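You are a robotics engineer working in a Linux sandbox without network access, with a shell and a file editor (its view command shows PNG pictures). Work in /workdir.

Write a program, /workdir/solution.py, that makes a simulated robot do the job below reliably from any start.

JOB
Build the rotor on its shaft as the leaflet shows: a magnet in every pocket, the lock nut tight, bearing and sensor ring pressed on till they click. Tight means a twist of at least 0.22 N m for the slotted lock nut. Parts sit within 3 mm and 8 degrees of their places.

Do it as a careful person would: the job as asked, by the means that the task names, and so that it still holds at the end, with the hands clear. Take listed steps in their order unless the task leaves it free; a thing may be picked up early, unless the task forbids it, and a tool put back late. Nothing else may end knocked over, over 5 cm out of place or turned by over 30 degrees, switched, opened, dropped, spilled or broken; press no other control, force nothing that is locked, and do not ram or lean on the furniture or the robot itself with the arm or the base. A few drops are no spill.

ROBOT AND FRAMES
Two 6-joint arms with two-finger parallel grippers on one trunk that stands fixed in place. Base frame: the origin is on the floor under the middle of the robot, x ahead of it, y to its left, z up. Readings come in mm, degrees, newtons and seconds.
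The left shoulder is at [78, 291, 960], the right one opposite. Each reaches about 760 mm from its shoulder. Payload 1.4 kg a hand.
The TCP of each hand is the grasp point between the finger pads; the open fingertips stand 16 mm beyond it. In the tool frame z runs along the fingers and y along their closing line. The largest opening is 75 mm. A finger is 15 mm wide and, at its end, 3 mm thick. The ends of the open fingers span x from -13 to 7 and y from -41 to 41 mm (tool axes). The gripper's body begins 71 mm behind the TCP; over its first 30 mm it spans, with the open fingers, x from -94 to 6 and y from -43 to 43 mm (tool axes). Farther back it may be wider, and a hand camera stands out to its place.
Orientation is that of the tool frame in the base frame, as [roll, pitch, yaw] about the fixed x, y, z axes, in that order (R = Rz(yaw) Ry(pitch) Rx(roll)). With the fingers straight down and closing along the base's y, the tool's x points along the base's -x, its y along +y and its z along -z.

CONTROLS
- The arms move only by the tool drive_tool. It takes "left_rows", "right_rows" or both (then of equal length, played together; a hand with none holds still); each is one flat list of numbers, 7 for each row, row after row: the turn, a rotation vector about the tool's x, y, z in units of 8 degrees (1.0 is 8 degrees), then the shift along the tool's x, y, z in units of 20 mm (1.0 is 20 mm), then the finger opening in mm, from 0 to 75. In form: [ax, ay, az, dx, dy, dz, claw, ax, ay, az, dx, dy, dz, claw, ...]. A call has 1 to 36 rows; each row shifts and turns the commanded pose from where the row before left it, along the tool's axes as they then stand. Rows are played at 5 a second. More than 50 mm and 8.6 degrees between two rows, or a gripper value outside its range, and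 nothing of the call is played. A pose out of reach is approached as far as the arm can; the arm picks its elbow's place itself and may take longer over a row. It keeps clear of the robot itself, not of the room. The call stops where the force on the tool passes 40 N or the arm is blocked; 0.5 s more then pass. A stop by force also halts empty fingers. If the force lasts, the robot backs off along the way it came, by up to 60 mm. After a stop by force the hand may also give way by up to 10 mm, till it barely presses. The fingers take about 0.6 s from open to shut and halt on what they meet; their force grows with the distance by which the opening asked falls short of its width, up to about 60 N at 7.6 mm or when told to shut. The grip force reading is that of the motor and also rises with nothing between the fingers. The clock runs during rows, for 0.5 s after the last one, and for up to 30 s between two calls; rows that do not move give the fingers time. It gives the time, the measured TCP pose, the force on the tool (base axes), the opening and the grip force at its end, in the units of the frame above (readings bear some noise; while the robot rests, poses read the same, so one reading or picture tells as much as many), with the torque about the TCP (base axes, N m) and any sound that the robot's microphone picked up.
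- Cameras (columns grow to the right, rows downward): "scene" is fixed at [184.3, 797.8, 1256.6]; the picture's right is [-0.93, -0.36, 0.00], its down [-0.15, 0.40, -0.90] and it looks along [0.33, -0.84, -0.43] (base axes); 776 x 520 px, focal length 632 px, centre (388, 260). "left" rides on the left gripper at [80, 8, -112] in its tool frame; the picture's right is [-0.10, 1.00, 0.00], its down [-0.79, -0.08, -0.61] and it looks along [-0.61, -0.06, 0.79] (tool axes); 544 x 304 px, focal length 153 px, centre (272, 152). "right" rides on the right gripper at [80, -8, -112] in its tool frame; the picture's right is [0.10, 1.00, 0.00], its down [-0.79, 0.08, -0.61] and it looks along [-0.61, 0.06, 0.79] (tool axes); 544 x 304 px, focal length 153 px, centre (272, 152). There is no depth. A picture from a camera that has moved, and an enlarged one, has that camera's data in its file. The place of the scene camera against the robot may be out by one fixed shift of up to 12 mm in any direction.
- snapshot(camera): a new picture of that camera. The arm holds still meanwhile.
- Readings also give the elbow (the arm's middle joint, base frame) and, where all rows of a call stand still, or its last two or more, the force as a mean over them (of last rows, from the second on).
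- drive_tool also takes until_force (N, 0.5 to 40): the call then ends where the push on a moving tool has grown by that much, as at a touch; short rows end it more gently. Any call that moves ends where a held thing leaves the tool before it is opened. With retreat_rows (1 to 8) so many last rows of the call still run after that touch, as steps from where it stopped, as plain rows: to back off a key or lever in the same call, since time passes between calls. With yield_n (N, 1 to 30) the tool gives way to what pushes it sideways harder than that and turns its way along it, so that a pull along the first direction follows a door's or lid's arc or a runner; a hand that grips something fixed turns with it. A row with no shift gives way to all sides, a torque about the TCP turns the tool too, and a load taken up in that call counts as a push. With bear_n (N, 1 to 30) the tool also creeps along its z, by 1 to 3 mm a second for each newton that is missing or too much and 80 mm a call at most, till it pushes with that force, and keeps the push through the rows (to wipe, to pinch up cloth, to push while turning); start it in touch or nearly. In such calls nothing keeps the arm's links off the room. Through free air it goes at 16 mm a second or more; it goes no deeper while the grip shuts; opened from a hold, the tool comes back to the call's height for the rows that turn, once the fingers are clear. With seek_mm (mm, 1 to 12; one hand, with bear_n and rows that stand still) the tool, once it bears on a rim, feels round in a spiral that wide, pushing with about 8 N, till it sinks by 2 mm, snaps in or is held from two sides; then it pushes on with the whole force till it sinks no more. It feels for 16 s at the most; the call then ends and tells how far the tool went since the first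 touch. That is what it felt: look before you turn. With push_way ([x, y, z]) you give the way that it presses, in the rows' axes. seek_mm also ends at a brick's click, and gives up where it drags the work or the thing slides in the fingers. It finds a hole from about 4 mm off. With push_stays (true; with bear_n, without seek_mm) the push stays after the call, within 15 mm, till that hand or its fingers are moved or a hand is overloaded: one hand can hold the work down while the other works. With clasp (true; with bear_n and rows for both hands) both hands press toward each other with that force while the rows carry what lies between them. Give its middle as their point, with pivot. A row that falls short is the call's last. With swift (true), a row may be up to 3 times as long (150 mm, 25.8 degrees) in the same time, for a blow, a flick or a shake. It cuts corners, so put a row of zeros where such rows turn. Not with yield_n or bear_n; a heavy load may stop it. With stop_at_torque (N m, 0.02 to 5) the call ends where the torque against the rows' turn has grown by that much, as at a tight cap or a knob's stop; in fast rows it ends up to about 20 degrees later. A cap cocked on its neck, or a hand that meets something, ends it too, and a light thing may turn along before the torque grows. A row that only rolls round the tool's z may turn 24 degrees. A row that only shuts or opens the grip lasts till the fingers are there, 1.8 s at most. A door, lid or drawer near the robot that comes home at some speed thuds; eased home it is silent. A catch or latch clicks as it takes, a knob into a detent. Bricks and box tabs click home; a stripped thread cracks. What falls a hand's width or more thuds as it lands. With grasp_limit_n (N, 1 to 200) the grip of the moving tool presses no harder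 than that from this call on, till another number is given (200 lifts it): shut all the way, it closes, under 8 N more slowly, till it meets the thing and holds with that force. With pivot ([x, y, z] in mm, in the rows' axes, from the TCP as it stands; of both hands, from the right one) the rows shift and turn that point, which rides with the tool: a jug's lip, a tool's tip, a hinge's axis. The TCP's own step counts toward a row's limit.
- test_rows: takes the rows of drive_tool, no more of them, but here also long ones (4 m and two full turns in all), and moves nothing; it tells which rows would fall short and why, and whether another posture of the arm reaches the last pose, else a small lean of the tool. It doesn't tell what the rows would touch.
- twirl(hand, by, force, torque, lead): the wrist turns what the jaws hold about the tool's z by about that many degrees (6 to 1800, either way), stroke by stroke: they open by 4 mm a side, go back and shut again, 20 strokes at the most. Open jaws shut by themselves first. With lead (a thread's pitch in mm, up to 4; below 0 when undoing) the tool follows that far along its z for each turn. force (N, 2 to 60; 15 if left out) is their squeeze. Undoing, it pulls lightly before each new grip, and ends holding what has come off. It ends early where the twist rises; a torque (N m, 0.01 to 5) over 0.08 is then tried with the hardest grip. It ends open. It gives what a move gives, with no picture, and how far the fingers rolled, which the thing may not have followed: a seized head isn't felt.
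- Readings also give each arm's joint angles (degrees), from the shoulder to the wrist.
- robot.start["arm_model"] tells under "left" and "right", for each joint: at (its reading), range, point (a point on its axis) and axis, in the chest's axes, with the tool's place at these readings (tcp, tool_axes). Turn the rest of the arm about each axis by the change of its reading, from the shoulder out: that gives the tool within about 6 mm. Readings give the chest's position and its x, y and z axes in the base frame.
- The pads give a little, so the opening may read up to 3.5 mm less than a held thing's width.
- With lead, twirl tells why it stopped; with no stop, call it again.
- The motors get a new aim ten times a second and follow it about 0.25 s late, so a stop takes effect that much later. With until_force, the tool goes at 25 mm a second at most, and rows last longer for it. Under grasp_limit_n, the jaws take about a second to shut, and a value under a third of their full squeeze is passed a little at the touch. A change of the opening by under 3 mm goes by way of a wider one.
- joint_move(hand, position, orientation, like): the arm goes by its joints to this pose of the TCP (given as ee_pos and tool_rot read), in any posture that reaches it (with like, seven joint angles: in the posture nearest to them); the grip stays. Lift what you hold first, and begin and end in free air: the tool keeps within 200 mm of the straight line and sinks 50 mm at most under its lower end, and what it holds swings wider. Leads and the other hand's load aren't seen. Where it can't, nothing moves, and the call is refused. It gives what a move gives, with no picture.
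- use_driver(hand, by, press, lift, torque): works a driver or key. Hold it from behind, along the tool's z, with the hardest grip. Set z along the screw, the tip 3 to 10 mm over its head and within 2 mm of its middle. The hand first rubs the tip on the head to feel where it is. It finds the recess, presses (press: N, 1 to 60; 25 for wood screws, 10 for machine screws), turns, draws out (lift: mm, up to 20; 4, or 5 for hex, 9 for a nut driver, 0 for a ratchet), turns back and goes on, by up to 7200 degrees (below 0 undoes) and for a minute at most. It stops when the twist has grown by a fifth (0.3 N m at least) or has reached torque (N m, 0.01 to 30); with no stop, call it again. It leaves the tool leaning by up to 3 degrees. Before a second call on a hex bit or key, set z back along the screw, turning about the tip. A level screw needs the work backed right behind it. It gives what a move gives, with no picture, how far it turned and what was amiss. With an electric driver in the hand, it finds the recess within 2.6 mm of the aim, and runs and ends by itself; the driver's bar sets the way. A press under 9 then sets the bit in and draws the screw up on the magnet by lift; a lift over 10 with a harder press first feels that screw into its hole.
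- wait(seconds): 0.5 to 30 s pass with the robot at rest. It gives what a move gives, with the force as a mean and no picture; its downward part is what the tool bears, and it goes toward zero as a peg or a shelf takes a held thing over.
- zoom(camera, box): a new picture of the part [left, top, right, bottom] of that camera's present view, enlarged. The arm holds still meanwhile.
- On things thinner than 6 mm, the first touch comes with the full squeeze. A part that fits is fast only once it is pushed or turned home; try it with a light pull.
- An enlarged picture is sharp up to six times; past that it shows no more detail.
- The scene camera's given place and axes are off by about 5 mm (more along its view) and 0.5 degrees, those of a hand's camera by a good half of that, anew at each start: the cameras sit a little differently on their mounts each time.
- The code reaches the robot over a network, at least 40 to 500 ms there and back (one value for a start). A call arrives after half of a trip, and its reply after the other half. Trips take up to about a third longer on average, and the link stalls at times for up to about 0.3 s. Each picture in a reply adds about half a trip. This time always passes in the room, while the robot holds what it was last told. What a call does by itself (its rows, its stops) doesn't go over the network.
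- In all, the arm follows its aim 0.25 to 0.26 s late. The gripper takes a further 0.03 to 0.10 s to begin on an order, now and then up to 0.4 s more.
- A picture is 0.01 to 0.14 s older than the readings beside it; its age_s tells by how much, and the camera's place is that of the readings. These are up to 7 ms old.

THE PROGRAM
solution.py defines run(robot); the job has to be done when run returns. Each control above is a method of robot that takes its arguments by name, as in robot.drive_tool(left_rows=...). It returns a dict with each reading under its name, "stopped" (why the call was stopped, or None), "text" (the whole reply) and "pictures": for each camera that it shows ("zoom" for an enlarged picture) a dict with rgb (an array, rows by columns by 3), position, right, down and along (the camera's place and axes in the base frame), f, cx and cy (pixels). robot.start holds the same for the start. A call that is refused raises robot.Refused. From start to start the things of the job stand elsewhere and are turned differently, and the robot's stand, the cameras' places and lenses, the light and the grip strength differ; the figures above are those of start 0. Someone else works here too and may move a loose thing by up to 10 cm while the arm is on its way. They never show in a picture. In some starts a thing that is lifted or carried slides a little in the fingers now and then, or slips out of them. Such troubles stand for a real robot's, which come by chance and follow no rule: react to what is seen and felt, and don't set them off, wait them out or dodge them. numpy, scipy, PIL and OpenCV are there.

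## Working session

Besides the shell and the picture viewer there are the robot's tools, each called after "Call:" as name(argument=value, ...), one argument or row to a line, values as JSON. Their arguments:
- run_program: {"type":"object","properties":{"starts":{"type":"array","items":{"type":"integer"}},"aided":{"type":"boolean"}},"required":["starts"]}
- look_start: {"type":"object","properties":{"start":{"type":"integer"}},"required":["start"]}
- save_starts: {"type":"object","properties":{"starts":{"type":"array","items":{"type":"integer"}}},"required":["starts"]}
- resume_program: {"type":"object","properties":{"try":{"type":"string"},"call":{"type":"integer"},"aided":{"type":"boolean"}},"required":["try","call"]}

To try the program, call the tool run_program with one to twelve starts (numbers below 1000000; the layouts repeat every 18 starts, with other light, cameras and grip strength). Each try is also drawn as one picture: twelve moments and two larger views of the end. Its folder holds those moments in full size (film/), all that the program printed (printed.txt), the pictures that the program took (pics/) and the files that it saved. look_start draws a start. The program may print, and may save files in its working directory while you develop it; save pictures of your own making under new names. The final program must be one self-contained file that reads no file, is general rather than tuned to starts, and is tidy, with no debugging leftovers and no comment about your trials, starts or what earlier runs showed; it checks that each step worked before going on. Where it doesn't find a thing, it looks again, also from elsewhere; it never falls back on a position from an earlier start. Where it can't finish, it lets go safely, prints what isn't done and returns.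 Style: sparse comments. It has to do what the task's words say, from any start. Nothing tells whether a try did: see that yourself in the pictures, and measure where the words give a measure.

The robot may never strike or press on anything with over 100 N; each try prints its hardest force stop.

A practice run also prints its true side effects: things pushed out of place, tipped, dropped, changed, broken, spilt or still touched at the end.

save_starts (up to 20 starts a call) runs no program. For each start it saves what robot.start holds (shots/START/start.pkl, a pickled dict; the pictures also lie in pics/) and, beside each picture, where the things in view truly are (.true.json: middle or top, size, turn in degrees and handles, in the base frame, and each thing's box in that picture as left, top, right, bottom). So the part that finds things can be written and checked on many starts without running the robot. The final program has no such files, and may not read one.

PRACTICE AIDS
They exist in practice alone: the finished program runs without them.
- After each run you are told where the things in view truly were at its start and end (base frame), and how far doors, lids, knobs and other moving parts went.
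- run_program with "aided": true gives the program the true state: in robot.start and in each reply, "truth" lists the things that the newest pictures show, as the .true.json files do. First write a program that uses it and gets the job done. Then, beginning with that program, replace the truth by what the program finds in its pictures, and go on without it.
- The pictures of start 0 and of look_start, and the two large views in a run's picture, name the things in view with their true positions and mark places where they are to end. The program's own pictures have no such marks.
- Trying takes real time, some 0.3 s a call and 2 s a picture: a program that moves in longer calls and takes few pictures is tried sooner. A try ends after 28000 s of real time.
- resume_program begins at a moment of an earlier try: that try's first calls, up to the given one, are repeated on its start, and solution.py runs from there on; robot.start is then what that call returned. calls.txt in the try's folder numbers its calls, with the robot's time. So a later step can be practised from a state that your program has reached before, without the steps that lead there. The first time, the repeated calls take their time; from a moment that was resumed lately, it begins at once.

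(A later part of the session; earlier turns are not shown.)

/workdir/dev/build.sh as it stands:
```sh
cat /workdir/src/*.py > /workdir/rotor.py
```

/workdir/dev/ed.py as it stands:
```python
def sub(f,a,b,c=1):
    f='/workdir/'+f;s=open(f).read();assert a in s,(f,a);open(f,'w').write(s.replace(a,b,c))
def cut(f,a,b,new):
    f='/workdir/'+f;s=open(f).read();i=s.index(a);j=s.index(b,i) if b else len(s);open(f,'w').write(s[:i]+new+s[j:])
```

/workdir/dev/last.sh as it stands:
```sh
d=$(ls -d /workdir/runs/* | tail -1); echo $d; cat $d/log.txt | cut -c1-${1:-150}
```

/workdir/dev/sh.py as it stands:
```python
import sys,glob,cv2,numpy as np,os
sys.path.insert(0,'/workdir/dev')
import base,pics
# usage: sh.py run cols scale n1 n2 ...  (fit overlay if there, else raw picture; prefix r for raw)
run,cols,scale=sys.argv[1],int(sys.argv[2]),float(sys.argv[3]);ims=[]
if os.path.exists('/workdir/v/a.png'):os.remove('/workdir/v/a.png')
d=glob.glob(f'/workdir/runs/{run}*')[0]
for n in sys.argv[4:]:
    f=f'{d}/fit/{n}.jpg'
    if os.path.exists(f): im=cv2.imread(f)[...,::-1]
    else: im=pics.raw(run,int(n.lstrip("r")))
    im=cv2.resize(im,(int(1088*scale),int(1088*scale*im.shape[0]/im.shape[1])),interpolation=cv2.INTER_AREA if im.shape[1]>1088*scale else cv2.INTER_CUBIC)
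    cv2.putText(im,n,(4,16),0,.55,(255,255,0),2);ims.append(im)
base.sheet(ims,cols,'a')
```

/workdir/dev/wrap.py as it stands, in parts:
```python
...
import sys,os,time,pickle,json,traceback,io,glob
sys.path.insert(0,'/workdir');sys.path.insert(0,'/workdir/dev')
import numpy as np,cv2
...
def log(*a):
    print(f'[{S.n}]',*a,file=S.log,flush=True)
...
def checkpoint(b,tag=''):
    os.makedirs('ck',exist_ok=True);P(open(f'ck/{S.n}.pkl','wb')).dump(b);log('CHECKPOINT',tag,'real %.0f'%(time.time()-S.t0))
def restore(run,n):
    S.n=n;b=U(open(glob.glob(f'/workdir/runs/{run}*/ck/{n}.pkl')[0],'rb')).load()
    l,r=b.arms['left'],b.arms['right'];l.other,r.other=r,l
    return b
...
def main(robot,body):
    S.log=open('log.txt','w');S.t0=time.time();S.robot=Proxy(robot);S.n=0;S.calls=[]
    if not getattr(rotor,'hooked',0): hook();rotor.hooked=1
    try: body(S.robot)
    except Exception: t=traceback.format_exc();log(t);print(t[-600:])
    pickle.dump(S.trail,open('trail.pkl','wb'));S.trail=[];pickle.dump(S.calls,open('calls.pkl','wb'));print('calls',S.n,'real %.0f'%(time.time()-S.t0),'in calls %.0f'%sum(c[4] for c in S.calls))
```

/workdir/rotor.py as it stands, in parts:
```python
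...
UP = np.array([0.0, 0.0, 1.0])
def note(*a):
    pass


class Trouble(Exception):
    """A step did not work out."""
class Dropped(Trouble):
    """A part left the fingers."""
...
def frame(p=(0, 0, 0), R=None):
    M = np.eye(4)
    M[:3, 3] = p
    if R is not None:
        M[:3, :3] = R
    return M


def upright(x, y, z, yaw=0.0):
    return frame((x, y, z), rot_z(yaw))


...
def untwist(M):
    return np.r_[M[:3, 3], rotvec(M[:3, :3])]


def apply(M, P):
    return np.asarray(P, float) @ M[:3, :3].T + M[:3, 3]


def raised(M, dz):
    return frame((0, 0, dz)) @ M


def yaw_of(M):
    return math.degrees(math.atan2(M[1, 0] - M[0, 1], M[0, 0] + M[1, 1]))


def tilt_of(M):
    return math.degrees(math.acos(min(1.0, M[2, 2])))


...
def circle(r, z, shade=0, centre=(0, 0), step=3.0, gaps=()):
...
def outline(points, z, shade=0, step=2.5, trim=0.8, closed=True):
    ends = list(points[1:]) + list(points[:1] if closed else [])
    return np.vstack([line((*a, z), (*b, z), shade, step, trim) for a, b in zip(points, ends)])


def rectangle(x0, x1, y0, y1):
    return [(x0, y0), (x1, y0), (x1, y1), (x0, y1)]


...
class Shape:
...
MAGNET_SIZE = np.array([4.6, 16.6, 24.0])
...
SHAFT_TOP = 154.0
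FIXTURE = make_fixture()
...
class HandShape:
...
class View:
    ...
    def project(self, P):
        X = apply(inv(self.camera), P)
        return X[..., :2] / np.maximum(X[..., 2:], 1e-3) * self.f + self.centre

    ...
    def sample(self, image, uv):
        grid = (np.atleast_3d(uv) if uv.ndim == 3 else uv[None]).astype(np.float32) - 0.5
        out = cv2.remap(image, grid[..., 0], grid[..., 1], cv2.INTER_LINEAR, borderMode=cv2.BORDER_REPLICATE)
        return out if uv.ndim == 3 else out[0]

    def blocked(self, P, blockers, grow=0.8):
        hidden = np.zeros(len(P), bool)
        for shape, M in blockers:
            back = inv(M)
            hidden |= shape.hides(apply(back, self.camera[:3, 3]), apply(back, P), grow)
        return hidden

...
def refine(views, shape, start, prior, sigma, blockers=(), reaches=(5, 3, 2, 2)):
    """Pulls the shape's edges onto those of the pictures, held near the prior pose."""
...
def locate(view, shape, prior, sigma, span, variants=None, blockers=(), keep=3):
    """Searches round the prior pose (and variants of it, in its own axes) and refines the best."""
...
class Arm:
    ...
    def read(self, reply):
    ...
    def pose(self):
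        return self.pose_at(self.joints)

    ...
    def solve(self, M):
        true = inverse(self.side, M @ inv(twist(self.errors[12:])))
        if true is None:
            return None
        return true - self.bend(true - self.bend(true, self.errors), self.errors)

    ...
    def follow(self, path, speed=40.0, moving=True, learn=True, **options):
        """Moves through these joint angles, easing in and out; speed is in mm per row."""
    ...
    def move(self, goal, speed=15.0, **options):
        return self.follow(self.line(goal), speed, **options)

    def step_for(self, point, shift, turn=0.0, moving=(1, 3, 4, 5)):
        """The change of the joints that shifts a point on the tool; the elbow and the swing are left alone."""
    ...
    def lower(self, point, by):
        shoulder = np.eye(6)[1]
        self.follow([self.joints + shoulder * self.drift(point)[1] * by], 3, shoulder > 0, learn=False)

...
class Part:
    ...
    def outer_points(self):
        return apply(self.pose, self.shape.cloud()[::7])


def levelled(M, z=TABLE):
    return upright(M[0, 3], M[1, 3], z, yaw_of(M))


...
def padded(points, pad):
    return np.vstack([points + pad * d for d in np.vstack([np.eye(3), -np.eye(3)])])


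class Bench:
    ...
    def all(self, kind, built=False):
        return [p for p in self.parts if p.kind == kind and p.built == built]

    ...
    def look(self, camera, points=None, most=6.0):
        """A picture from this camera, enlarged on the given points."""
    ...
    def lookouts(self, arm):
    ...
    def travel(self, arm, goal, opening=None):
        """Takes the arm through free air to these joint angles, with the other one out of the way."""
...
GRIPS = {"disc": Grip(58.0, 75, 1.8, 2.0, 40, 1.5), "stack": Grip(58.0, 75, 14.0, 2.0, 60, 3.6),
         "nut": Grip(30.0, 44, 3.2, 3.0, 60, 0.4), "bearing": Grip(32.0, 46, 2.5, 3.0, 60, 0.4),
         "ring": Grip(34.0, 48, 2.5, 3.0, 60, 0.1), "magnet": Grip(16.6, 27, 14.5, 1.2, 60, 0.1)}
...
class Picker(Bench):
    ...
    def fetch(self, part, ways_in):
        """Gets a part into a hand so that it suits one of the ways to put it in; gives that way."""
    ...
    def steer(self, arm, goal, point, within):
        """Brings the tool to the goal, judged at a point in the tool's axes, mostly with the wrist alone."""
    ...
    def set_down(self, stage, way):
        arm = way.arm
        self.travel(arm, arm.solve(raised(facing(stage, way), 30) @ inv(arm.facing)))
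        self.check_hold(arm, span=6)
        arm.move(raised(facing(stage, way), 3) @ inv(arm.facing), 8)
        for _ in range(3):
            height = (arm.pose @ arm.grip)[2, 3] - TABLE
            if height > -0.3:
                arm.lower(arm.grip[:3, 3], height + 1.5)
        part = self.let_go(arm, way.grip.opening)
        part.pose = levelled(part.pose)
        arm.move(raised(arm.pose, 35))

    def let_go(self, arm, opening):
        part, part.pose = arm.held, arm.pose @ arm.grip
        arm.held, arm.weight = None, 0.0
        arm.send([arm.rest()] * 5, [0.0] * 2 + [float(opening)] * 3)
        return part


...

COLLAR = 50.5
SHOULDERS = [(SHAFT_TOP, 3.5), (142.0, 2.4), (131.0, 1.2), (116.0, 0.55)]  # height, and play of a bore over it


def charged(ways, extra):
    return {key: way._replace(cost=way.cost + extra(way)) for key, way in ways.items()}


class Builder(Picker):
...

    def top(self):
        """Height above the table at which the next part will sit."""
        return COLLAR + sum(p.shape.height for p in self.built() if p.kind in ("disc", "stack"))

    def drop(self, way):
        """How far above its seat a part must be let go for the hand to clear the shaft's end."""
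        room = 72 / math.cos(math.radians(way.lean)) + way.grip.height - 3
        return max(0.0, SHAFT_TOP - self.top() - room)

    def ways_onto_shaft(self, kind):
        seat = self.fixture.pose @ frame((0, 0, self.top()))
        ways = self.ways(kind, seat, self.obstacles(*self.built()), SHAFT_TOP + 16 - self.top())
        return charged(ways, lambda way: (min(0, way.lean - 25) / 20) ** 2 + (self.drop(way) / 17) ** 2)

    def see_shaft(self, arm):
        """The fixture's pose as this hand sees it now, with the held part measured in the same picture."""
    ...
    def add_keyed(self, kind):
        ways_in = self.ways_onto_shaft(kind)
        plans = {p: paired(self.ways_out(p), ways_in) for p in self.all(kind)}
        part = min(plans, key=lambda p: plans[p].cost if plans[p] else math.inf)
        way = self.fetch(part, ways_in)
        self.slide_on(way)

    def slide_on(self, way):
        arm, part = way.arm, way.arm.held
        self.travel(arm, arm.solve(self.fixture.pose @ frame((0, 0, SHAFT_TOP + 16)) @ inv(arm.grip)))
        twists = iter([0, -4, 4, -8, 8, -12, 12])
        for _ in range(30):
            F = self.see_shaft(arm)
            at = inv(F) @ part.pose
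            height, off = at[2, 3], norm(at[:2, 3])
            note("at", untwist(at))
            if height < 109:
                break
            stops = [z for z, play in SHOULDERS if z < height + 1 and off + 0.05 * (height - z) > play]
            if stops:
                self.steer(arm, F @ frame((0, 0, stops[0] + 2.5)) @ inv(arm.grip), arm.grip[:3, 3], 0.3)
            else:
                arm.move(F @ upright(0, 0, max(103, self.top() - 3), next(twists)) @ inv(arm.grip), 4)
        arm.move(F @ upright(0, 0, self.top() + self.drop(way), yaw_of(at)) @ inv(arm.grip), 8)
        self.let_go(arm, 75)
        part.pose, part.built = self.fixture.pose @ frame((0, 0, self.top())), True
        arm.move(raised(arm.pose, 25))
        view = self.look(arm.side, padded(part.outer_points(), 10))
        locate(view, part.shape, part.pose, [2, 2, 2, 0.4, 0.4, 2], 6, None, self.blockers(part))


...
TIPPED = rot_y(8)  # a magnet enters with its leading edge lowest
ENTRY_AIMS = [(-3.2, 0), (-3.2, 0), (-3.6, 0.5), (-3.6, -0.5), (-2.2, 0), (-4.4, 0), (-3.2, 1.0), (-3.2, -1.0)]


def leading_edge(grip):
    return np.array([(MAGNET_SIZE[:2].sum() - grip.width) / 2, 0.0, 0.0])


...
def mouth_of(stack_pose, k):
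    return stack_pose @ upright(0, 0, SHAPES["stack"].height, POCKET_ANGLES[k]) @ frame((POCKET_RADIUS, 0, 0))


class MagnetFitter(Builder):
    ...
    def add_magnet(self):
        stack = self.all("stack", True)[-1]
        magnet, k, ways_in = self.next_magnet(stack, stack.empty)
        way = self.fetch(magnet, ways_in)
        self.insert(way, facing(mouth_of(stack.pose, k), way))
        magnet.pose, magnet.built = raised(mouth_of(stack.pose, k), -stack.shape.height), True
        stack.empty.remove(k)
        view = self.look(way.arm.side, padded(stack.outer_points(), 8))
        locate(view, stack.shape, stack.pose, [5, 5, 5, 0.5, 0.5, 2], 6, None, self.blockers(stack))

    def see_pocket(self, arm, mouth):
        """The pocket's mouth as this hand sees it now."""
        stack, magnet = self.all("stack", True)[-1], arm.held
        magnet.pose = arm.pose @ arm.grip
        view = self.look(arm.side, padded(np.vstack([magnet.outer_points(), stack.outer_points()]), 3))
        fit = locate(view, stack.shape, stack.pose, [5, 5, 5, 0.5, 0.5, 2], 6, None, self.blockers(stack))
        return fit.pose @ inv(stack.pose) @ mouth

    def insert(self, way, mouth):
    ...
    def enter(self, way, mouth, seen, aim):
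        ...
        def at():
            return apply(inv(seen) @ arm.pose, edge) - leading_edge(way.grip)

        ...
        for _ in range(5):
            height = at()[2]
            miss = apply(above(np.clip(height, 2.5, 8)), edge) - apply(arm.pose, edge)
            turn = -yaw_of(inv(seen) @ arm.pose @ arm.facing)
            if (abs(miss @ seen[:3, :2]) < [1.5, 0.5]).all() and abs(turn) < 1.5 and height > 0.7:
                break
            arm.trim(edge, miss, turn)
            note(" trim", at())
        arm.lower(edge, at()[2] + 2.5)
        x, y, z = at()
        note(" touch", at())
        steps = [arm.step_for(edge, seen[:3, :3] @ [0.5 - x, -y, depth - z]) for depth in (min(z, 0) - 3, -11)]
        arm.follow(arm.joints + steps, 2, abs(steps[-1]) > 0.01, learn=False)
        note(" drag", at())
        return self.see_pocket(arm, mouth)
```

```bash
cd /workdir; python3 dev/sh.py 028 3 .45 r182 r205 r229 r253 r295 r319; sh dev/last.sh | awk -F'[][]' '$2>=267 && $2<=292' | grep -v 'fit st' | cut -c1-135 | head -32
```

```text
[267]  hover [-2.88 -3.24 11.43]
[268]   mv l dq [0.  0.4 0.  0.1 0.1 0.2] err [ 0.    0.2  -0.09  0.56  0.16  0.17] mm [-1.89  1.07 -1.2 ]
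[268]  trim [-2.74  0.34  6.8 ]
[269]   mv l dq [ 0.   0.   0.  -0.5 -0.2 -0.2] err [ 0.   -0.02 -0.13 -0.14  0.04  0.02] mm [ 1.16 -0.27  0.6 ]
[269]  trim [-2.4  -3.17  7.41]
[270]   mv l dq [ 0.   0.   0.   0.2 -0.   0. ] err [ 0.   -0.03  0.01  0.25  0.03 -0.03] mm [-0.96  0.41  0.19]
[270]  trim [-2.9  -0.92  7.67]
[271]   mv l dq [ 0.   0.   0.  -0.3 -0.   0. ] err [ 0.   -0.01  0.05  0.15  0.03 -0.  ] mm [-0.79  0.34 -0.09]
[271]  trim [-2.84 -1.17  7.55]
[272]   mv l dq [ 0.   0.   0.  -0.2 -0.   0. ] err [ 0.   -0.06  0.11  0.05  0.03 -0.01] mm [-0.58  0.28 -0.  ]
[272]  trim [-2.79 -1.4   7.53]
[273]   mv l dq [0.  1.3 0.  0.  0.  0. ] err [ 0.   -0.37 -0.29 -0.01  0.    0.  ] mm [ 1.94 -0.63  4.03]
[273]  touch [-2.91 -0.88  1.53]
[274]   mv l dq [ 0.   1.5  0.  -0.7  1.  -0. ] err [ 0.   -1.29  0.08  0.32 -0.8   0.01] mm [-0.02 -2.46 10.25]
[274]  drag [-1.97 -1.56 -0.69]
[275]  seen [-2.88 -0.77  0.08  0.27  7.56 -0.08]
[276]   mv l dq [ 0.  -0.5  0.   0.3  0.   0. ] err [ 0.    0.19  0.09 -0.06 -0.   -0.  ] mm [-0.47  0.15 -1.88]
[277]   mv l dq [ 0.2  0.3 -1.5  1.1 -0.5 -0.1] err [-0.14  0.03  0.17  0.13  0.06 -0.03] mm [-1.72 -0.44 -1.  ]
[278]  hover [-3.14 -1.34  5.23]
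[279]   mv l dq [0. 1. 0. 0. 0. 0.] err [ 0.   -0.88  0.27 -0.21  0.    0.  ] mm [ 1.13 -0.37  5.68]
[279]  touch [-3.28 -0.71  3.15]
[280]   mv l dq [ 0.   1.7  0.  -0.8  1.1 -0. ] err [ 0.   -1.19 -0.08  0.6  -0.7   0.  ] mm [-0.48 -1.99 10.22]
[280]  drag [-1.79 -0.72 -0.72]
[281]  seen [-2.42 -0.02  0.09  0.78  7.63  0.06]
[282]   mv l dq [ 0.  -0.5  0.   0.3  0.   0. ] err [ 0.    0.23  0.05 -0.19 -0.   -0.  ] mm [ 0.16 -0.05 -2.05]
[283]   mv l dq [ 0.1 -0.5 -0.2  0.2 -0.5 -0.1] err [-0.07  0.15  0.2  -0.13  0.07 -0.23] mm [-0.89 -0.03 -2.07]
[284]  hover [-3.18 -1.1   3.14]
[285]   mv l dq [0.  0.  0.  0.2 0.  0.5] err [ 0.    0.05  0.63 -0.24 -0.01  0.19] mm [-1.77  0.5  -3.02]
[285]  trim [-3.86  1.57  0.13]
[286]   mv l dq [ 0.  -0.3  0.  -0.3 -0.  -0.2] err [ 0.    0.1   0.32 -0.42  0.01  0.13] mm [ 0.17 -0.04 -2.21]
[286]  trim [-3.41 -0.38  0.33]
[287]   mv l dq [ 0.  -0.3  0.   0.2 -0.  -0.1] err [ 0.    0.18 -0.29  0.11  0.01  0.09] mm [ 0.6  -0.18 -0.22]
```

View /workdir/v/a.png

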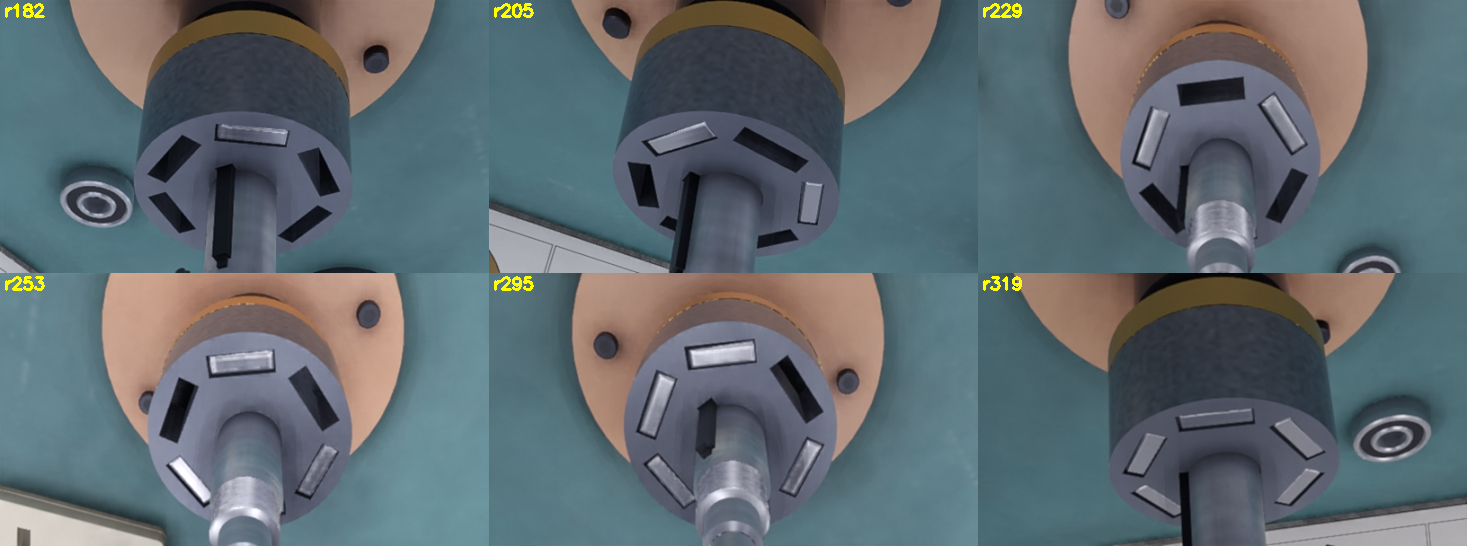

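```bash
cd /workdir; python3 - <<'E'
import sys;sys.path.insert(0,'/workdir/dev')
from ed import *
cut('src/i_magnets.py','        arm.lower(edge, at()[2] + 2.5)','        return self.see_pocket(arm, mouth)','''        for _ in range(3):
            if at()[2] > 0.3:
                arm.lower(edge, at()[2] + 2.5)
        note(" touch", at())
        for reach in (0.5, 3.5, 7.0):
            x, y, z = at()
            steps = [arm.step_for(edge, seen[:3, :3] @ [reach - x, -y, depth - z]) for depth in (min(z, 0) - 3, -11)]
            arm.follow(arm.joints + steps, 2, abs(steps[-1]) > 0.01, learn=False)
            note(" drag", at())
            if at()[2] < -4.5 or at()[0] > -1:
                break
''')
sub('src/i_magnets.py','ENTRY_AIMS = [(-3.2, 0), (-3.2, 0), (-3.6, 0.5), (-3.6, -0.5), (-2.2, 0), (-4.4, 0), (-3.2, 1.0), (-3.2, -1.0)]',
'ENTRY_AIMS = [(-3.4, 0), (-3.4, 0), (-3.8, 0.5), (-3.8, -0.5), (-2.2, 0), (-4.8, 0), (-3.4, 1.0), (-3.4, -1.0)]')
cut('src/i_magnets.py','        magnet.pose, magnet.built = raised','    def see_pocket','''        magnet.pose = raised(mouth_of(stack.pose, k), -MAGNET_SIZE[2])
        if not self.filled(way.arm, stack, k):
            raise Dropped("a magnet missed its pocket")
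        magnet.built = True
        stack.empty.remove(k)

    def filled(self, arm, stack, k):
        """Whether a magnet's light top lies flush in this pocket."""
        inside = np.array([(x, y, 0) for x in (-1, 0, 1) for y in range(-6, 7, 2)])
        for q in [None] + list(self.lookouts(arm))[::-1]:
            if q is not None:
                self.travel(arm, q)
            eye = self.lens[arm.side]
            eye.camera, blockers = arm.pose @ arm.mount, [(FIXTURE, self.fixture.pose), (HandShape(arm.width), arm.pose)]
            if eye.blocked(apply(mouth_of(stack.pose, k), inside), blockers, 1.5).mean() > 0.3:
                continue
            view = self.look(arm.side, padded(stack.outer_points(), 8))
            fit = locate(view, stack.shape, stack.pose, [5, 5, 5, 0.5, 0.5, 2], 6, None, blockers)
            if fit.score < 0.5:
                continue
            mouth = mouth_of(fit.pose, k)
            light, face = (np.median(view.sample(view.rgb, view.project(P[~view.blocked(P, blockers)])))
                           for P in (apply(mouth, inside), apply(fit.pose, circle(26.8, 26)[:, :3])))
            top = refine([view], POCKET_TOP, mouth, mouth, [0.4, 0.4, 0.4, 0.3, 0.3, 1.5], blockers, (3, 2, 2))
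            note("filled", light / face, top.score)
            return light > 0.6 * face and top.score > 0.5
        raise Trouble("a pocket cannot be seen")

''')
sub('src/i_magnets.py','''def leading_edge(''','''POCKET_TOP = Shape([outline(rectangle(-2.5, 2.5, -8.5, 8.5), 0, 0, 0.9, 1.0)], [])


def leading_edge(''')
sub('src/i_magnets.py','(-3.4, -1.0)]\n\n\n','(-3.4, -1.0)]\n')
sub('src/h_build.py','if height < 109:','if height < max(109, self.top() + 1):')
sub('src/h_build.py','''        part.pose, part.built = self.fixture.pose @ frame((0, 0, self.top())), True
''','''        part.pose, part.built = self.fixture.pose @ frame((0, 0, self.top())), True
''')
sub('src/h_build.py','COLLAR = 50.5','COLLAR = 51.0')
E
sh dev/build.sh
cat > solution.py <<'E'
import sys;sys.path.insert(0,'/workdir/dev')
from wrap import *
from rotor import *
import rotor as R
def body(robot):
    b=restore('028',319)
    st=b.all('stack',True)[0]
    for k in range(6): b.filled(b.arms['left'],st,k)
    b.add_keyed('stack');checkpoint(b)
    for i in range(6):
        b.add_magnet();checkpoint(b)
    b.add_keyed('disc');checkpoint(b)
def run(robot): main(robot,body)
E
```

```text
(no output)
```

Call:
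resume_program(
  try="028_start0",
  call=319,
)

```text
start 0: the program ran to its end; ended at 707 s after 162 calls; force stops 0; side effects: none; picture: runs/029_start0/film.png
truly, at the start (base frame, mm): balance disc middle [587.0, 90.0, 744.0], turned -92.0 degrees; lamination stack middle [512.0, 292.0, 753.0], turned 83.0 degrees; magnet blank middle [313.0, 284.0, 756.0], turned -18.0 degrees; magnet blank middle [299.0, 238.0, 756.0], turned -18.0 degrees; magnet blank middle [284.0, 192.0, 756.0], turned -18.0 degrees; magnet blank middle [359.0, 269.0, 756.0], turned -18.0 degrees; magnet blank middle [344.0, 224.0, 756.0], turned -18.0 degrees; magnet blank middle [330.0, 178.0, 756.0], turned -18.0 degrees; lamination stack middle [427.0, -228.0, 753.0], turned -92.0 degrees; magnet blank middle [412.0, -28.0, 756.0], turned 7.0 degrees; magnet blank middle [418.0, -75.0, 756.0], turned 7.0 degrees; magnet blank middle [424.0, -123.0, 756.0], turned 7.0 degrees; magnet blank middle [460.0, -22.0, 756.0], turned 7.0 degrees; magnet blank middle [465.0, -69.0, 756.0], turned 7.0 degrees; magnet blank middle [471.0, -117.0, 756.0], turned 7.0 degrees; balance disc middle [301.0, -160.0, 744.0], turned 87.0 degrees
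truly, at the end (base frame, mm): balance disc middle [480.0, 100.0, 795.0], turned -87.0 degrees; lamination stack middle [480.0, 100.0, 838.0], turned -91.0 degrees; magnet blank middle [586.0, 232.0, 742.0], turned 115.0 degrees; magnet blank middle [284.0, 192.0, 756.0], turned -17.0 degrees; magnet blank middle [358.0, 270.0, 756.0], turned -17.0 degrees; magnet blank middle [344.0, 224.0, 756.0], turned -17.0 degrees; lamination stack middle [480.0, 100.0, 812.0], turned -91.0 degrees; magnet blank middle [546.0, 58.0, 742.0], turned -155.0 degrees; magnet blank middle [416.0, -72.0, 756.0], turned 8.0 degrees; magnet blank middle [423.0, -119.0, 756.0], turned 8.0 degrees; magnet blank middle [464.0, -66.0, 756.0], turned 8.0 degrees; magnet blank middle [308.0, -10.0, 742.0], turned -145.0 degrees; balance disc middle [301.0, -160.0, 744.0], turned 87.0 degrees; slotted lock nut middle [733.0, -74.0, 745.0], turned 62.0 degrees; rotor bearing middle [584.0, 163.0, 745.0], turned -121.0 degrees; sensor ring middle [344.0, -302.0, 745.0], turned 83.0 degrees
y", line 62, in main
    try: body(S.robot)
         ~~~~^^^^^^^^^
  File "solution.py", line 11, in body
    b.add_magnet();checkpoint(b)
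    ~~~~~~~~~~~~^^
  File "/workdir/rotor.py", line 1563, in add_magnet
    magnet, k, ways_in = self.next_magnet(stack, stack.empty)
                         ~~~~~~~~~~~~~~~~^^^^^^^^^^^^^^^^^^^^
  File "/workdir/rotor.py", line 1557, in next_magnet
    pairs = [(i, j) for i, j in zip(*linear_sum_assignment(costs)) if i < len(pockets)]
                                     ~~~~~~~~~~~~~~~~~~~~~^^^^^^^
ValueError: expected a matrix (2-D array), got a 1 array

calls 481 real 324 in calls 314
```

```bash
cd /workdir; sh dev/last.sh | grep -v ' mv \|fit \| trim\|hover\|width'
```

```text
/workdir/runs/029_start0
[320] filled 0.16730596 0.9030606028190135
[323] filled 1.2080463 0.7346527555890406
[324] filled 0.22877948 0.7511901847496018
[325] filled 0.9968504 0.8048872412821776
[329] filled 1.2550355 0.7336625167727872
[334] filled 0.1601741 0.5920161655573076
[334] PLAN stack 4.878939159596756 left 25 58.0 93.05649600158198 -79.42802850945134 False
[347] at [  1.39  -1.53 165.45   0.43  -1.9    1.31]
[352] at [ -1.55   0.18 142.43   0.09  -0.25   0.09]
[357] at [ -1.14  -1.28 134.2   -0.37  -0.29   0.07]
[361] at [  0.05   0.2  134.21   0.03  -0.46   0.15]
[366] at [  0.48  -1.23 118.94  -0.09   0.06   0.08]
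[371] at [ -0.51   1.7  119.08  -0.21  -0.31  -0.03]
[374] at [  0.43  -1.6  119.07  -0.31  -0.55  -0.01]
[379] at [  1.94  -0.01 119.66   0.02   0.14   0.02]
[384] at [ -0.95   0.93 119.09   0.11  -0.1    0.02]
[389] at [  0.87  -0.92 119.48  -0.14   0.2   -0.04]
[394] at [ -0.69   1.05 119.15  -0.27  -0.08  -0.06]
[399] at [ -0.6   -0.2  118.87   0.08   0.52   0.42]
[404] at [  0.18   2.48 118.62  -0.    -0.16  -0.27]
[407] at [  1.23  -1.51 118.56  -0.44   0.08   0.21]
[410] at [ -0.33   0.79 118.56   0.42   0.51  -0.25]
[413] at [  0.9   -0.27 118.61   0.04   0.15   0.16]
[416] at [ -0.65   0.11 118.43   0.36   0.69  -0.4 ]
[420] at [  0.14   1.15 118.61  -0.39  -0.27  -0.11]
[423] at [  0.28  -1.23 118.68  -0.17   0.33   0.02]
[428] at [  1.28   1.35 119.13   0.32   0.54   0.08]
[433] at [ -1.3    0.28 118.86   0.02   0.46   0.11]
[438] at [  1.14  -1.22 119.33  -0.23   0.28   0.03]
[440] at [ -0.4   -0.6  119.11   0.06   0.44   0.1 ]
[445] at [ -0.65   1.98 119.21   0.03   0.02  -0.  ]
[450] at [  0.08  -1.47 119.17  -0.16  -0.3    0.06]
[455] at [  1.7    1.13 119.61   0.31   0.31   0.02]
[460] at [ -0.39  -0.38 118.7    0.08   0.36   0.17]
[464] at [ -0.     1.12 118.83  -0.38  -0.38  -0.25]
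[468] at [  0.61  -1.36 118.99  -0.29   0.2    0.32]
[473] at [ -0.44   0.11 118.81   0.24   0.45  -0.17]
[481] CHECKPOINT  real 323
[481] Traceback (most recent call last):
  File "/workdir/dev/wrap.py", line 62, in main
    try: body(S.robot)
         ~~~~^^^^^^^^^
  File "solution.py", line 11, in body
    b.add_magnet();checkpoint(b)
    ~~~~~~~~~~~~^^
  File "/workdir/rotor.py", line 1563, in add_magnet
    magnet, k, ways_in = self.next_magnet(stack, stack.empty)
                         ~~~~~~~~~~~~~~~~^^^^^^^^^^^^^^^^^^^^
  File "/workdir/rotor.py", line 1557, in next_magnet
    pairs = [(i, j) for i, j in zip(*linear_sum_assignment(costs)) if i < len(pockets)]
                                     ~~~~~~~~~~~~~~~~~~~~~^^^^^^^
ValueError: expected a matrix (2-D array), got a 1 array
```

```bash
cd /workdir
python3 - <<'E'
import sys;sys.path.insert(0,'/workdir/dev')
from ed import *
cut('src/h_build.py','SHOULDERS = ','\n\ndef charged','''KEY_TOP = 113.0
LEDGES = [SHAFT_TOP, 142.0, 131.0, 116.0, KEY_TOP]
''')
sub('src/h_build.py','''    def top(self):''','''    def top_stack(self):
        return max(self.all("stack", True), key=lambda p: p.pose[2, 3])

    def top(self):''')
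s=open('/workdir/src/i_magnets.py').read().replace('self.all("stack", True)[-1]','self.top_stack()');open('/workdir/src/i_magnets.py','w').write(s)
cut('src/h_build.py','    def slide_on(','        self.let_go(arm, 75)','''    def thread_on(self, arm):
        """Works the held part down over the shaft's steps and onto the key; gives the fixture's pose for it."""
        foot, twists, pushes = arm.grip[:3, 3], itertools.cycle([-5, 5, -10, 10]), itertools.cycle([2.5, 4.5, 7.0])
        for _ in range(24):
            F = self.see_shaft(arm)
            at = inv(F) @ arm.held.pose
            height, off = at[2, 3], at[:3, 3] * [1, 1, 0]
            note("at", untwist(at))
            if height < max(KEY_TOP - 4, self.top() + 1):
                return F @ upright(0, 0, 0, yaw_of(at))
            resting = min(abs(height - z) for z in LEDGES) < 1.0
            if height > SHAFT_TOP + 1 and (norm(off) > 3 or tilt_of(at) > 2):
                self.steer(arm, F @ frame((0, 0, SHAFT_TOP + 5)) @ inv(arm.grip), foot, 1.5)
            elif resting and height < KEY_TOP + 1:
                arm.move(F @ upright(0, 0, KEY_TOP - 7, next(twists)) @ inv(arm.grip), 2)
            elif resting:
                push = F[:3, :3] @ (-off * (1 + next(pushes) / max(norm(off), 0.3)) - 6 * UP)
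                arm.follow([arm.joints + arm.step_for(foot, push)], 1.5, learn=False)
            else:
                below = next(z for z in (137, 123, 106) if z < height - 3)
                arm.move(F @ frame((0, 0, below)) @ inv(arm.grip), 5)
        raise Trouble(f"a {arm.held.kind} does not go down the shaft")

    def slide_on(self, way):
        arm, part = way.arm, way.arm.held
        self.travel(arm, arm.solve(self.fixture.pose @ frame((0, 0, SHAFT_TOP + 16)) @ inv(arm.grip)))
        F = self.thread_on(arm)
        arm.move(F @ frame((0, 0, self.top() + self.drop(way))) @ inv(arm.grip), 8)
''')
E
sh dev/build.sh
cat > solution.py <<'E'
import sys;sys.path.insert(0,'/workdir/dev')
from wrap import *
from rotor import *
import rotor as R
def body(robot):
    b=restore('028',319)
    for kind in('stack','disc'):
        w=b.ways_onto_shaft(kind);way=b.fetch(b.all(kind)[0],w);arm=way.arm
        for i in range(4):
            log('TRIAL');b.travel(arm, arm.solve(b.fixture.pose @ frame((0, 0, SHAFT_TOP + 16)) @ inv(arm.grip))) if i==0 else arm.move(F@frame((0,0,SHAFT_TOP+16))@inv(arm.grip),10)
            F=b.thread_on(arm)
        arm.move(F@frame((0,0,SHAFT_TOP+16))@inv(arm.grip),10)
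        b.slide_on(way);checkpoint(b)
def run(robot): main(robot,body)
E
```

```text
(no output)
```

Call:
resume_program(
  try="028_start0",
  call=319,
)

```text
start 0: the program ran to its end; ended at 505 s after 9 calls; force stops 0; side effects: none; picture: runs/030_start0/film.png
truly, at the start (base frame, mm): balance disc middle [587.0, 90.0, 744.0], turned -92.0 degrees; lamination stack middle [512.0, 292.0, 753.0], turned 83.0 degrees; magnet blank middle [313.0, 284.0, 756.0], turned -18.0 degrees; magnet blank middle [299.0, 238.0, 756.0], turned -18.0 degrees; magnet blank middle [284.0, 192.0, 756.0], turned -18.0 degrees; magnet blank middle [359.0, 269.0, 756.0], turned -18.0 degrees; magnet blank middle [344.0, 224.0, 756.0], turned -18.0 degrees; magnet blank middle [330.0, 178.0, 756.0], turned -18.0 degrees; lamination stack middle [427.0, -228.0, 753.0], turned -92.0 degrees; magnet blank middle [412.0, -28.0, 756.0], turned 7.0 degrees; magnet blank middle [418.0, -75.0, 756.0], turned 7.0 degrees; magnet blank middle [424.0, -123.0, 756.0], turned 7.0 degrees; magnet blank middle [460.0, -22.0, 756.0], turned 7.0 degrees; magnet blank middle [465.0, -69.0, 756.0], turned 7.0 degrees; magnet blank middle [471.0, -117.0, 756.0], turned 7.0 degrees; balance disc middle [301.0, -160.0, 744.0], turned 87.0 degrees
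truly, at the end (base frame, mm): balance disc middle [480.0, 100.0, 795.0], turned -87.0 degrees; lamination stack middle [510.0, 292.0, 753.0], turned 85.0 degrees; magnet blank middle [586.0, 232.0, 742.0], turned 115.0 degrees; magnet blank middle [470.0, 119.0, 813.0], turned -61.0 degrees; magnet blank middle [284.0, 192.0, 756.0], turned -17.0 degrees; magnet blank middle [358.0, 270.0, 756.0], turned -17.0 degrees; magnet blank middle [344.0, 224.0, 756.0], turned -17.0 degrees; lamination stack middle [480.0, 100.0, 812.0], turned -91.0 degrees; magnet blank middle [546.0, 58.0, 742.0], turned -155.0 degrees; magnet blank middle [416.0, -72.0, 756.0], turned 8.0 degrees; magnet blank middle [423.0, -119.0, 756.0], turned 8.0 degrees; magnet blank middle [459.0, 101.0, 813.0], turned -2.0 degrees; magnet blank middle [464.0, -66.0, 756.0], turned 8.0 degrees; magnet blank middle [308.0, -10.0, 742.0], turned -145.0 degrees; balance disc middle [301.0, -160.0, 744.0], turned 87.0 degrees; slotted lock nut middle [733.0, -74.0, 745.0], turned 62.0 degrees
^^^^^^^^^^
  File "/workdir/rotor.py", line 826, in move
    return self.follow(self.line(goal), speed, **options)
           ~~~~~~~~~~~^^^^^^^^^^^^^^^^^^^^^^^^^^^^^^^^^^^
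  File "/workdir/dev/wrap.py", line 56, in follow
    q0=s.joints;r=fol(s,path,*a,**k);g=np.atleast_2d(path)[-1]
                  ~~~^^^^^^^^^^^^^^^
  File "/workdir/rotor.py", line 807, in follow
    done = self.send(aims + aims[-1:] * 2, **options)
  File "/workdir/rotor.py", line 773, in send
    raise Dropped(f"a {self.held.kind} slipped out of the {self.side} hand")
rotor.Dropped: a stack slipped out of the left hand

calls 328 real 19 in calls 17
```

```bash
cd /workdir; sh dev/last.sh | grep -v ' mv \|fit \| trim\|hover\|width' | cut -c1-110
```

```text
/workdir/runs/030_start0
[319] PLAN stack 4.878939159596756 left 25 58.0 93.05649600158198 -79.42802850945134 False
[328] TEXT drive_tool stopped in row 7 (left hand): the held thing left the tool; the commanded pose is now th
[328] Traceback (most recent call last):
  File "/workdir/dev/wrap.py", line 62, in main
    try: body(S.robot)
         ~~~~^^^^^^^^^
  File "solution.py", line 8, in body
    w=b.ways_onto_shaft(kind);way=b.fetch(b.all(kind)[0],w);arm=way.arm
                                  ~~~~~~~^^^^^^^^^^^^^^^^^^
  File "/workdir/rotor.py", line 1363, in fetch
    if self.grab(part, way._replace(heading=way.heading + turn)):
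       ~~~~~~~~~^^^^^^^^^^^^^^^^^^^^^^^^^^^^^^^^^^^^^^^^^^^^^^^^
  File "/workdir/rotor.py", line 1402, in grab
    arm.move(raised(goal, 35))
    ~~~~~~~~^^^^^^^^^^^^^^^^^^
  File "/workdir/rotor.py", line 826, in move
    return self.follow(self.line(goal), speed, **options)
           ~~~~~~~~~~~^^^^^^^^^^^^^^^^^^^^^^^^^^^^^^^^^^^
  File "/workdir/dev/wrap.py", line 56, in follow
    q0=s.joints;r=fol(s,path,*a,**k);g=np.atleast_2d(path)[-1]
                  ~~~^^^^^^^^^^^^^^^
  File "/workdir/rotor.py", line 807, in follow
    done = self.send(aims + aims[-1:] * 2, **options)
  File "/workdir/rotor.py", line 773, in send
    raise Dropped(f"a {self.held.kind} slipped out of the {self.side} hand")
rotor.Dropped: a stack slipped out of the left hand
```

```bash
cd /workdir; cat > src/k_run.py <<'E'
# ---------------------------------------------------------------- the job

class Job(MagnetFitter):

    def attempt(self, step, *args):
        for _ in range(5):
            try:
                return step(*args)
            except Trouble as trouble:
                note("TROUBLE", trouble)
                self.recover()
        return step(*args)

    def recover(self):
        for arm in self.arms.values():
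            if arm.held and arm.width < 0.8 + max(0, GRIPS[arm.held.kind].width - 20):
                part = self.let_go(arm, 30)
                part.pose = levelled(part.pose)
                arm.move(raised(arm.pose, 30))
E
sh dev/build.sh
cat > solution.py <<'E'
import sys;sys.path.insert(0,'/workdir/dev')
from wrap import *
from rotor import *
import rotor as R
def body(robot):
    b=restore('028',319);b.__class__=Job
    def step(kind):
        w=b.ways_onto_shaft(kind);way=b.fetch(b.all(kind)[0],w);arm=way.arm
        for i in range(3):
            log('TRIAL');b.travel(arm, arm.solve(b.fixture.pose @ frame((0, 0, SHAFT_TOP + 16)) @ inv(arm.grip))) if i==0 else arm.move(F@frame((0,0,SHAFT_TOP+16))@inv(arm.grip),10)
            F=b.thread_on(arm)
        arm.move(F@frame((0,0,SHAFT_TOP+16))@inv(arm.grip),10)
        b.slide_on(way);checkpoint(b)
    for kind in('stack','disc'): b.attempt(step,kind)
def run(robot): main(robot,body)
E
```

```text
(no output)
```

Call:
resume_program(
  try="028_start0",
  call=319,
)

```text
start 0: the program ran to its end; ended at 648 s after 101 calls; force stops 0; side effects: none; picture: runs/031_start0/film.png
truly, at the start (base frame, mm): balance disc middle [587.0, 90.0, 744.0], turned -92.0 degrees; lamination stack middle [512.0, 292.0, 753.0], turned 83.0 degrees; magnet blank middle [313.0, 284.0, 756.0], turned -18.0 degrees; magnet blank middle [299.0, 238.0, 756.0], turned -18.0 degrees; magnet blank middle [284.0, 192.0, 756.0], turned -18.0 degrees; magnet blank middle [359.0, 269.0, 756.0], turned -18.0 degrees; magnet blank middle [344.0, 224.0, 756.0], turned -18.0 degrees; magnet blank middle [330.0, 178.0, 756.0], turned -18.0 degrees; lamination stack middle [427.0, -228.0, 753.0], turned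 -92.0 degrees; magnet blank middle [412.0, -28.0, 756.0], turned 7.0 degrees; magnet blank middle [418.0, -75.0, 756.0], turned 7.0 degrees; magnet blank middle [424.0, -123.0, 756.0], turned 7.0 degrees; magnet blank middle [460.0, -22.0, 756.0], turned 7.0 degrees; magnet blank middle [465.0, -69.0, 756.0], turned 7.0 degrees; magnet blank middle [471.0, -117.0, 756.0], turned 7.0 degrees; balance disc middle [301.0, -160.0, 744.0], turned 87.0 degrees
truly, at the end (base frame, mm): balance disc middle [480.0, 100.0, 795.0], turned -87.0 degrees; lamination stack middle [480.0, 100.0, 838.0], turned -91.0 degrees; magnet blank middle [586.0, 232.0, 742.0], turned 115.0 degrees; magnet blank middle [470.0, 119.0, 813.0], turned -61.0 degrees; magnet blank middle [284.0, 192.0, 756.0], turned -17.0 degrees; magnet blank middle [358.0, 270.0, 756.0], turned -17.0 degrees; magnet blank middle [344.0, 224.0, 756.0], turned -17.0 degrees; lamination stack middle [480.0, 100.0, 812.0], turned -92.0 degrees; magnet blank middle [546.0, 58.0, 742.0], turned -155.0 degrees; magnet blank middle [416.0, -72.0, 756.0], turned 8.0 degrees; magnet blank middle [423.0, -119.0, 756.0], turned 8.0 degrees; magnet blank middle [459.0, 101.0, 813.0], turned -3.0 degrees; magnet blank middle [464.0, -66.0, 756.0], turned 8.0 degrees; magnet blank middle [308.0, -10.0, 742.0], turned -145.0 degrees; balance disc middle [480.0, 100.0, 855.0], turned -91.0 degrees; slotted lock nut middle [733.0, -74.0, 745.0], turned 62.0 degrees
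calls 420 real 272 in calls 263
```

```bash
cd /workdir; sh dev/last.sh | grep -v ' mv \|fit \| trim\|hover\|width' | cut -c1-110
```

```text
/workdir/runs/031_start0
[319] PLAN stack 4.878939159596756 left 25 58.0 93.05649600158198 -79.42802850945134 False
[329] TRIAL
[332] at [  0.    -0.04 169.34   0.53   0.11  -0.04]
[334] at [  0.01   0.78 139.25   0.47  -0.    -0.06]
[336] at [  1.43   0.05 124.99   0.31   0.37   0.37]
[338] at [  0.3    0.32 109.27   0.5   -0.63  -0.34]
[340] at [  0.02  -0.08 105.96   0.09   0.2   -0.01]
[340] TRIAL
[342] at [  0.16   0.92 166.05  -0.17   0.36  -0.24]
[344] at [ -0.32   0.4  136.03  -0.24   0.     0.32]
[346] at [  0.36   1.26 125.8    0.49   0.63   0.15]
[348] at [  0.32   0.25 107.12   0.08  -0.66  -0.21]
[348] TRIAL
[350] at [ -1.51  -1.59 167.15  -0.17   0.71   0.42]
[352] at [  0.36   0.   135.56  -0.06   0.05  -0.48]
[354] at [  0.51   1.12 124.05   0.09   0.77   0.4 ]
[356] at [  0.24   0.06 105.87   0.11  -1.2    0.01]
[359] at [ -1.19  -1.99 166.26   0.22   0.24   0.04]
[361] at [ -0.17  -0.12 140.72   0.15  -0.14  -0.16]
[363] at [ -1.93   0.62 137.13   0.05   0.3    0.32]
[365] at [  1.33  -1.21 120.72  -0.39   0.61   0.04]
[367] at [  0.3    0.28 107.42   0.13  -0.61  -0.4 ]
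[371] CHECKPOINT  real 132
[371] PLAN disc 5.060259129772617 left 25 58.0 217.16543121394386 40.57197149054866 False
[380] TRIAL
[383] at [ -1.94  -3.52 164.94  -0.55   0.3    0.33]
[385] at [  1.44  -0.9  158.16  -0.78   0.05   0.1 ]
[387] at [ -1.9    0.07 136.9   -0.62   0.04  -0.17]
[389] at [ -1.09  -0.78 123.94   0.02  -0.06   0.2 ]
[391] at [  0.22  -0.14 111.09  -0.03   0.04  -0.29]
[391] TRIAL
[393] at [ -0.86  -2.47 166.2   -0.74  -0.    -0.44]
[395] at [ -0.55   2.65 138.84   0.07  -0.07   0.46]
[397] at [  0.39  -0.76 123.7    0.24   0.2   -0.04]
[399] at [  0.14  -0.15 110.91  -0.47  -0.3   -0.22]
[399] TRIAL
[401] at [ -1.16  -1.49 165.83  -0.51   0.28   0.02]
[403] at [ -0.66   0.66 137.4   -0.18  -0.19   0.03]
[405] at [ -0.2   -0.2  123.15   0.01   0.21   0.21]
[407] at [ -0.2   -0.21 110.99  -0.41  -0.35  -0.44]
[410] at [  0.63  -0.26 168.36   0.69   0.03  -0.17]
[412] at [ -0.05  -0.4  137.91   0.15  -0.58   0.16]
[414] at [ -0.39  -0.96 122.04   0.28   0.2    0.12]
[416] at [  0.07  -0.11 110.76  -0.25  -0.17  -0.51]
[420] CHECKPOINT  real 272
```

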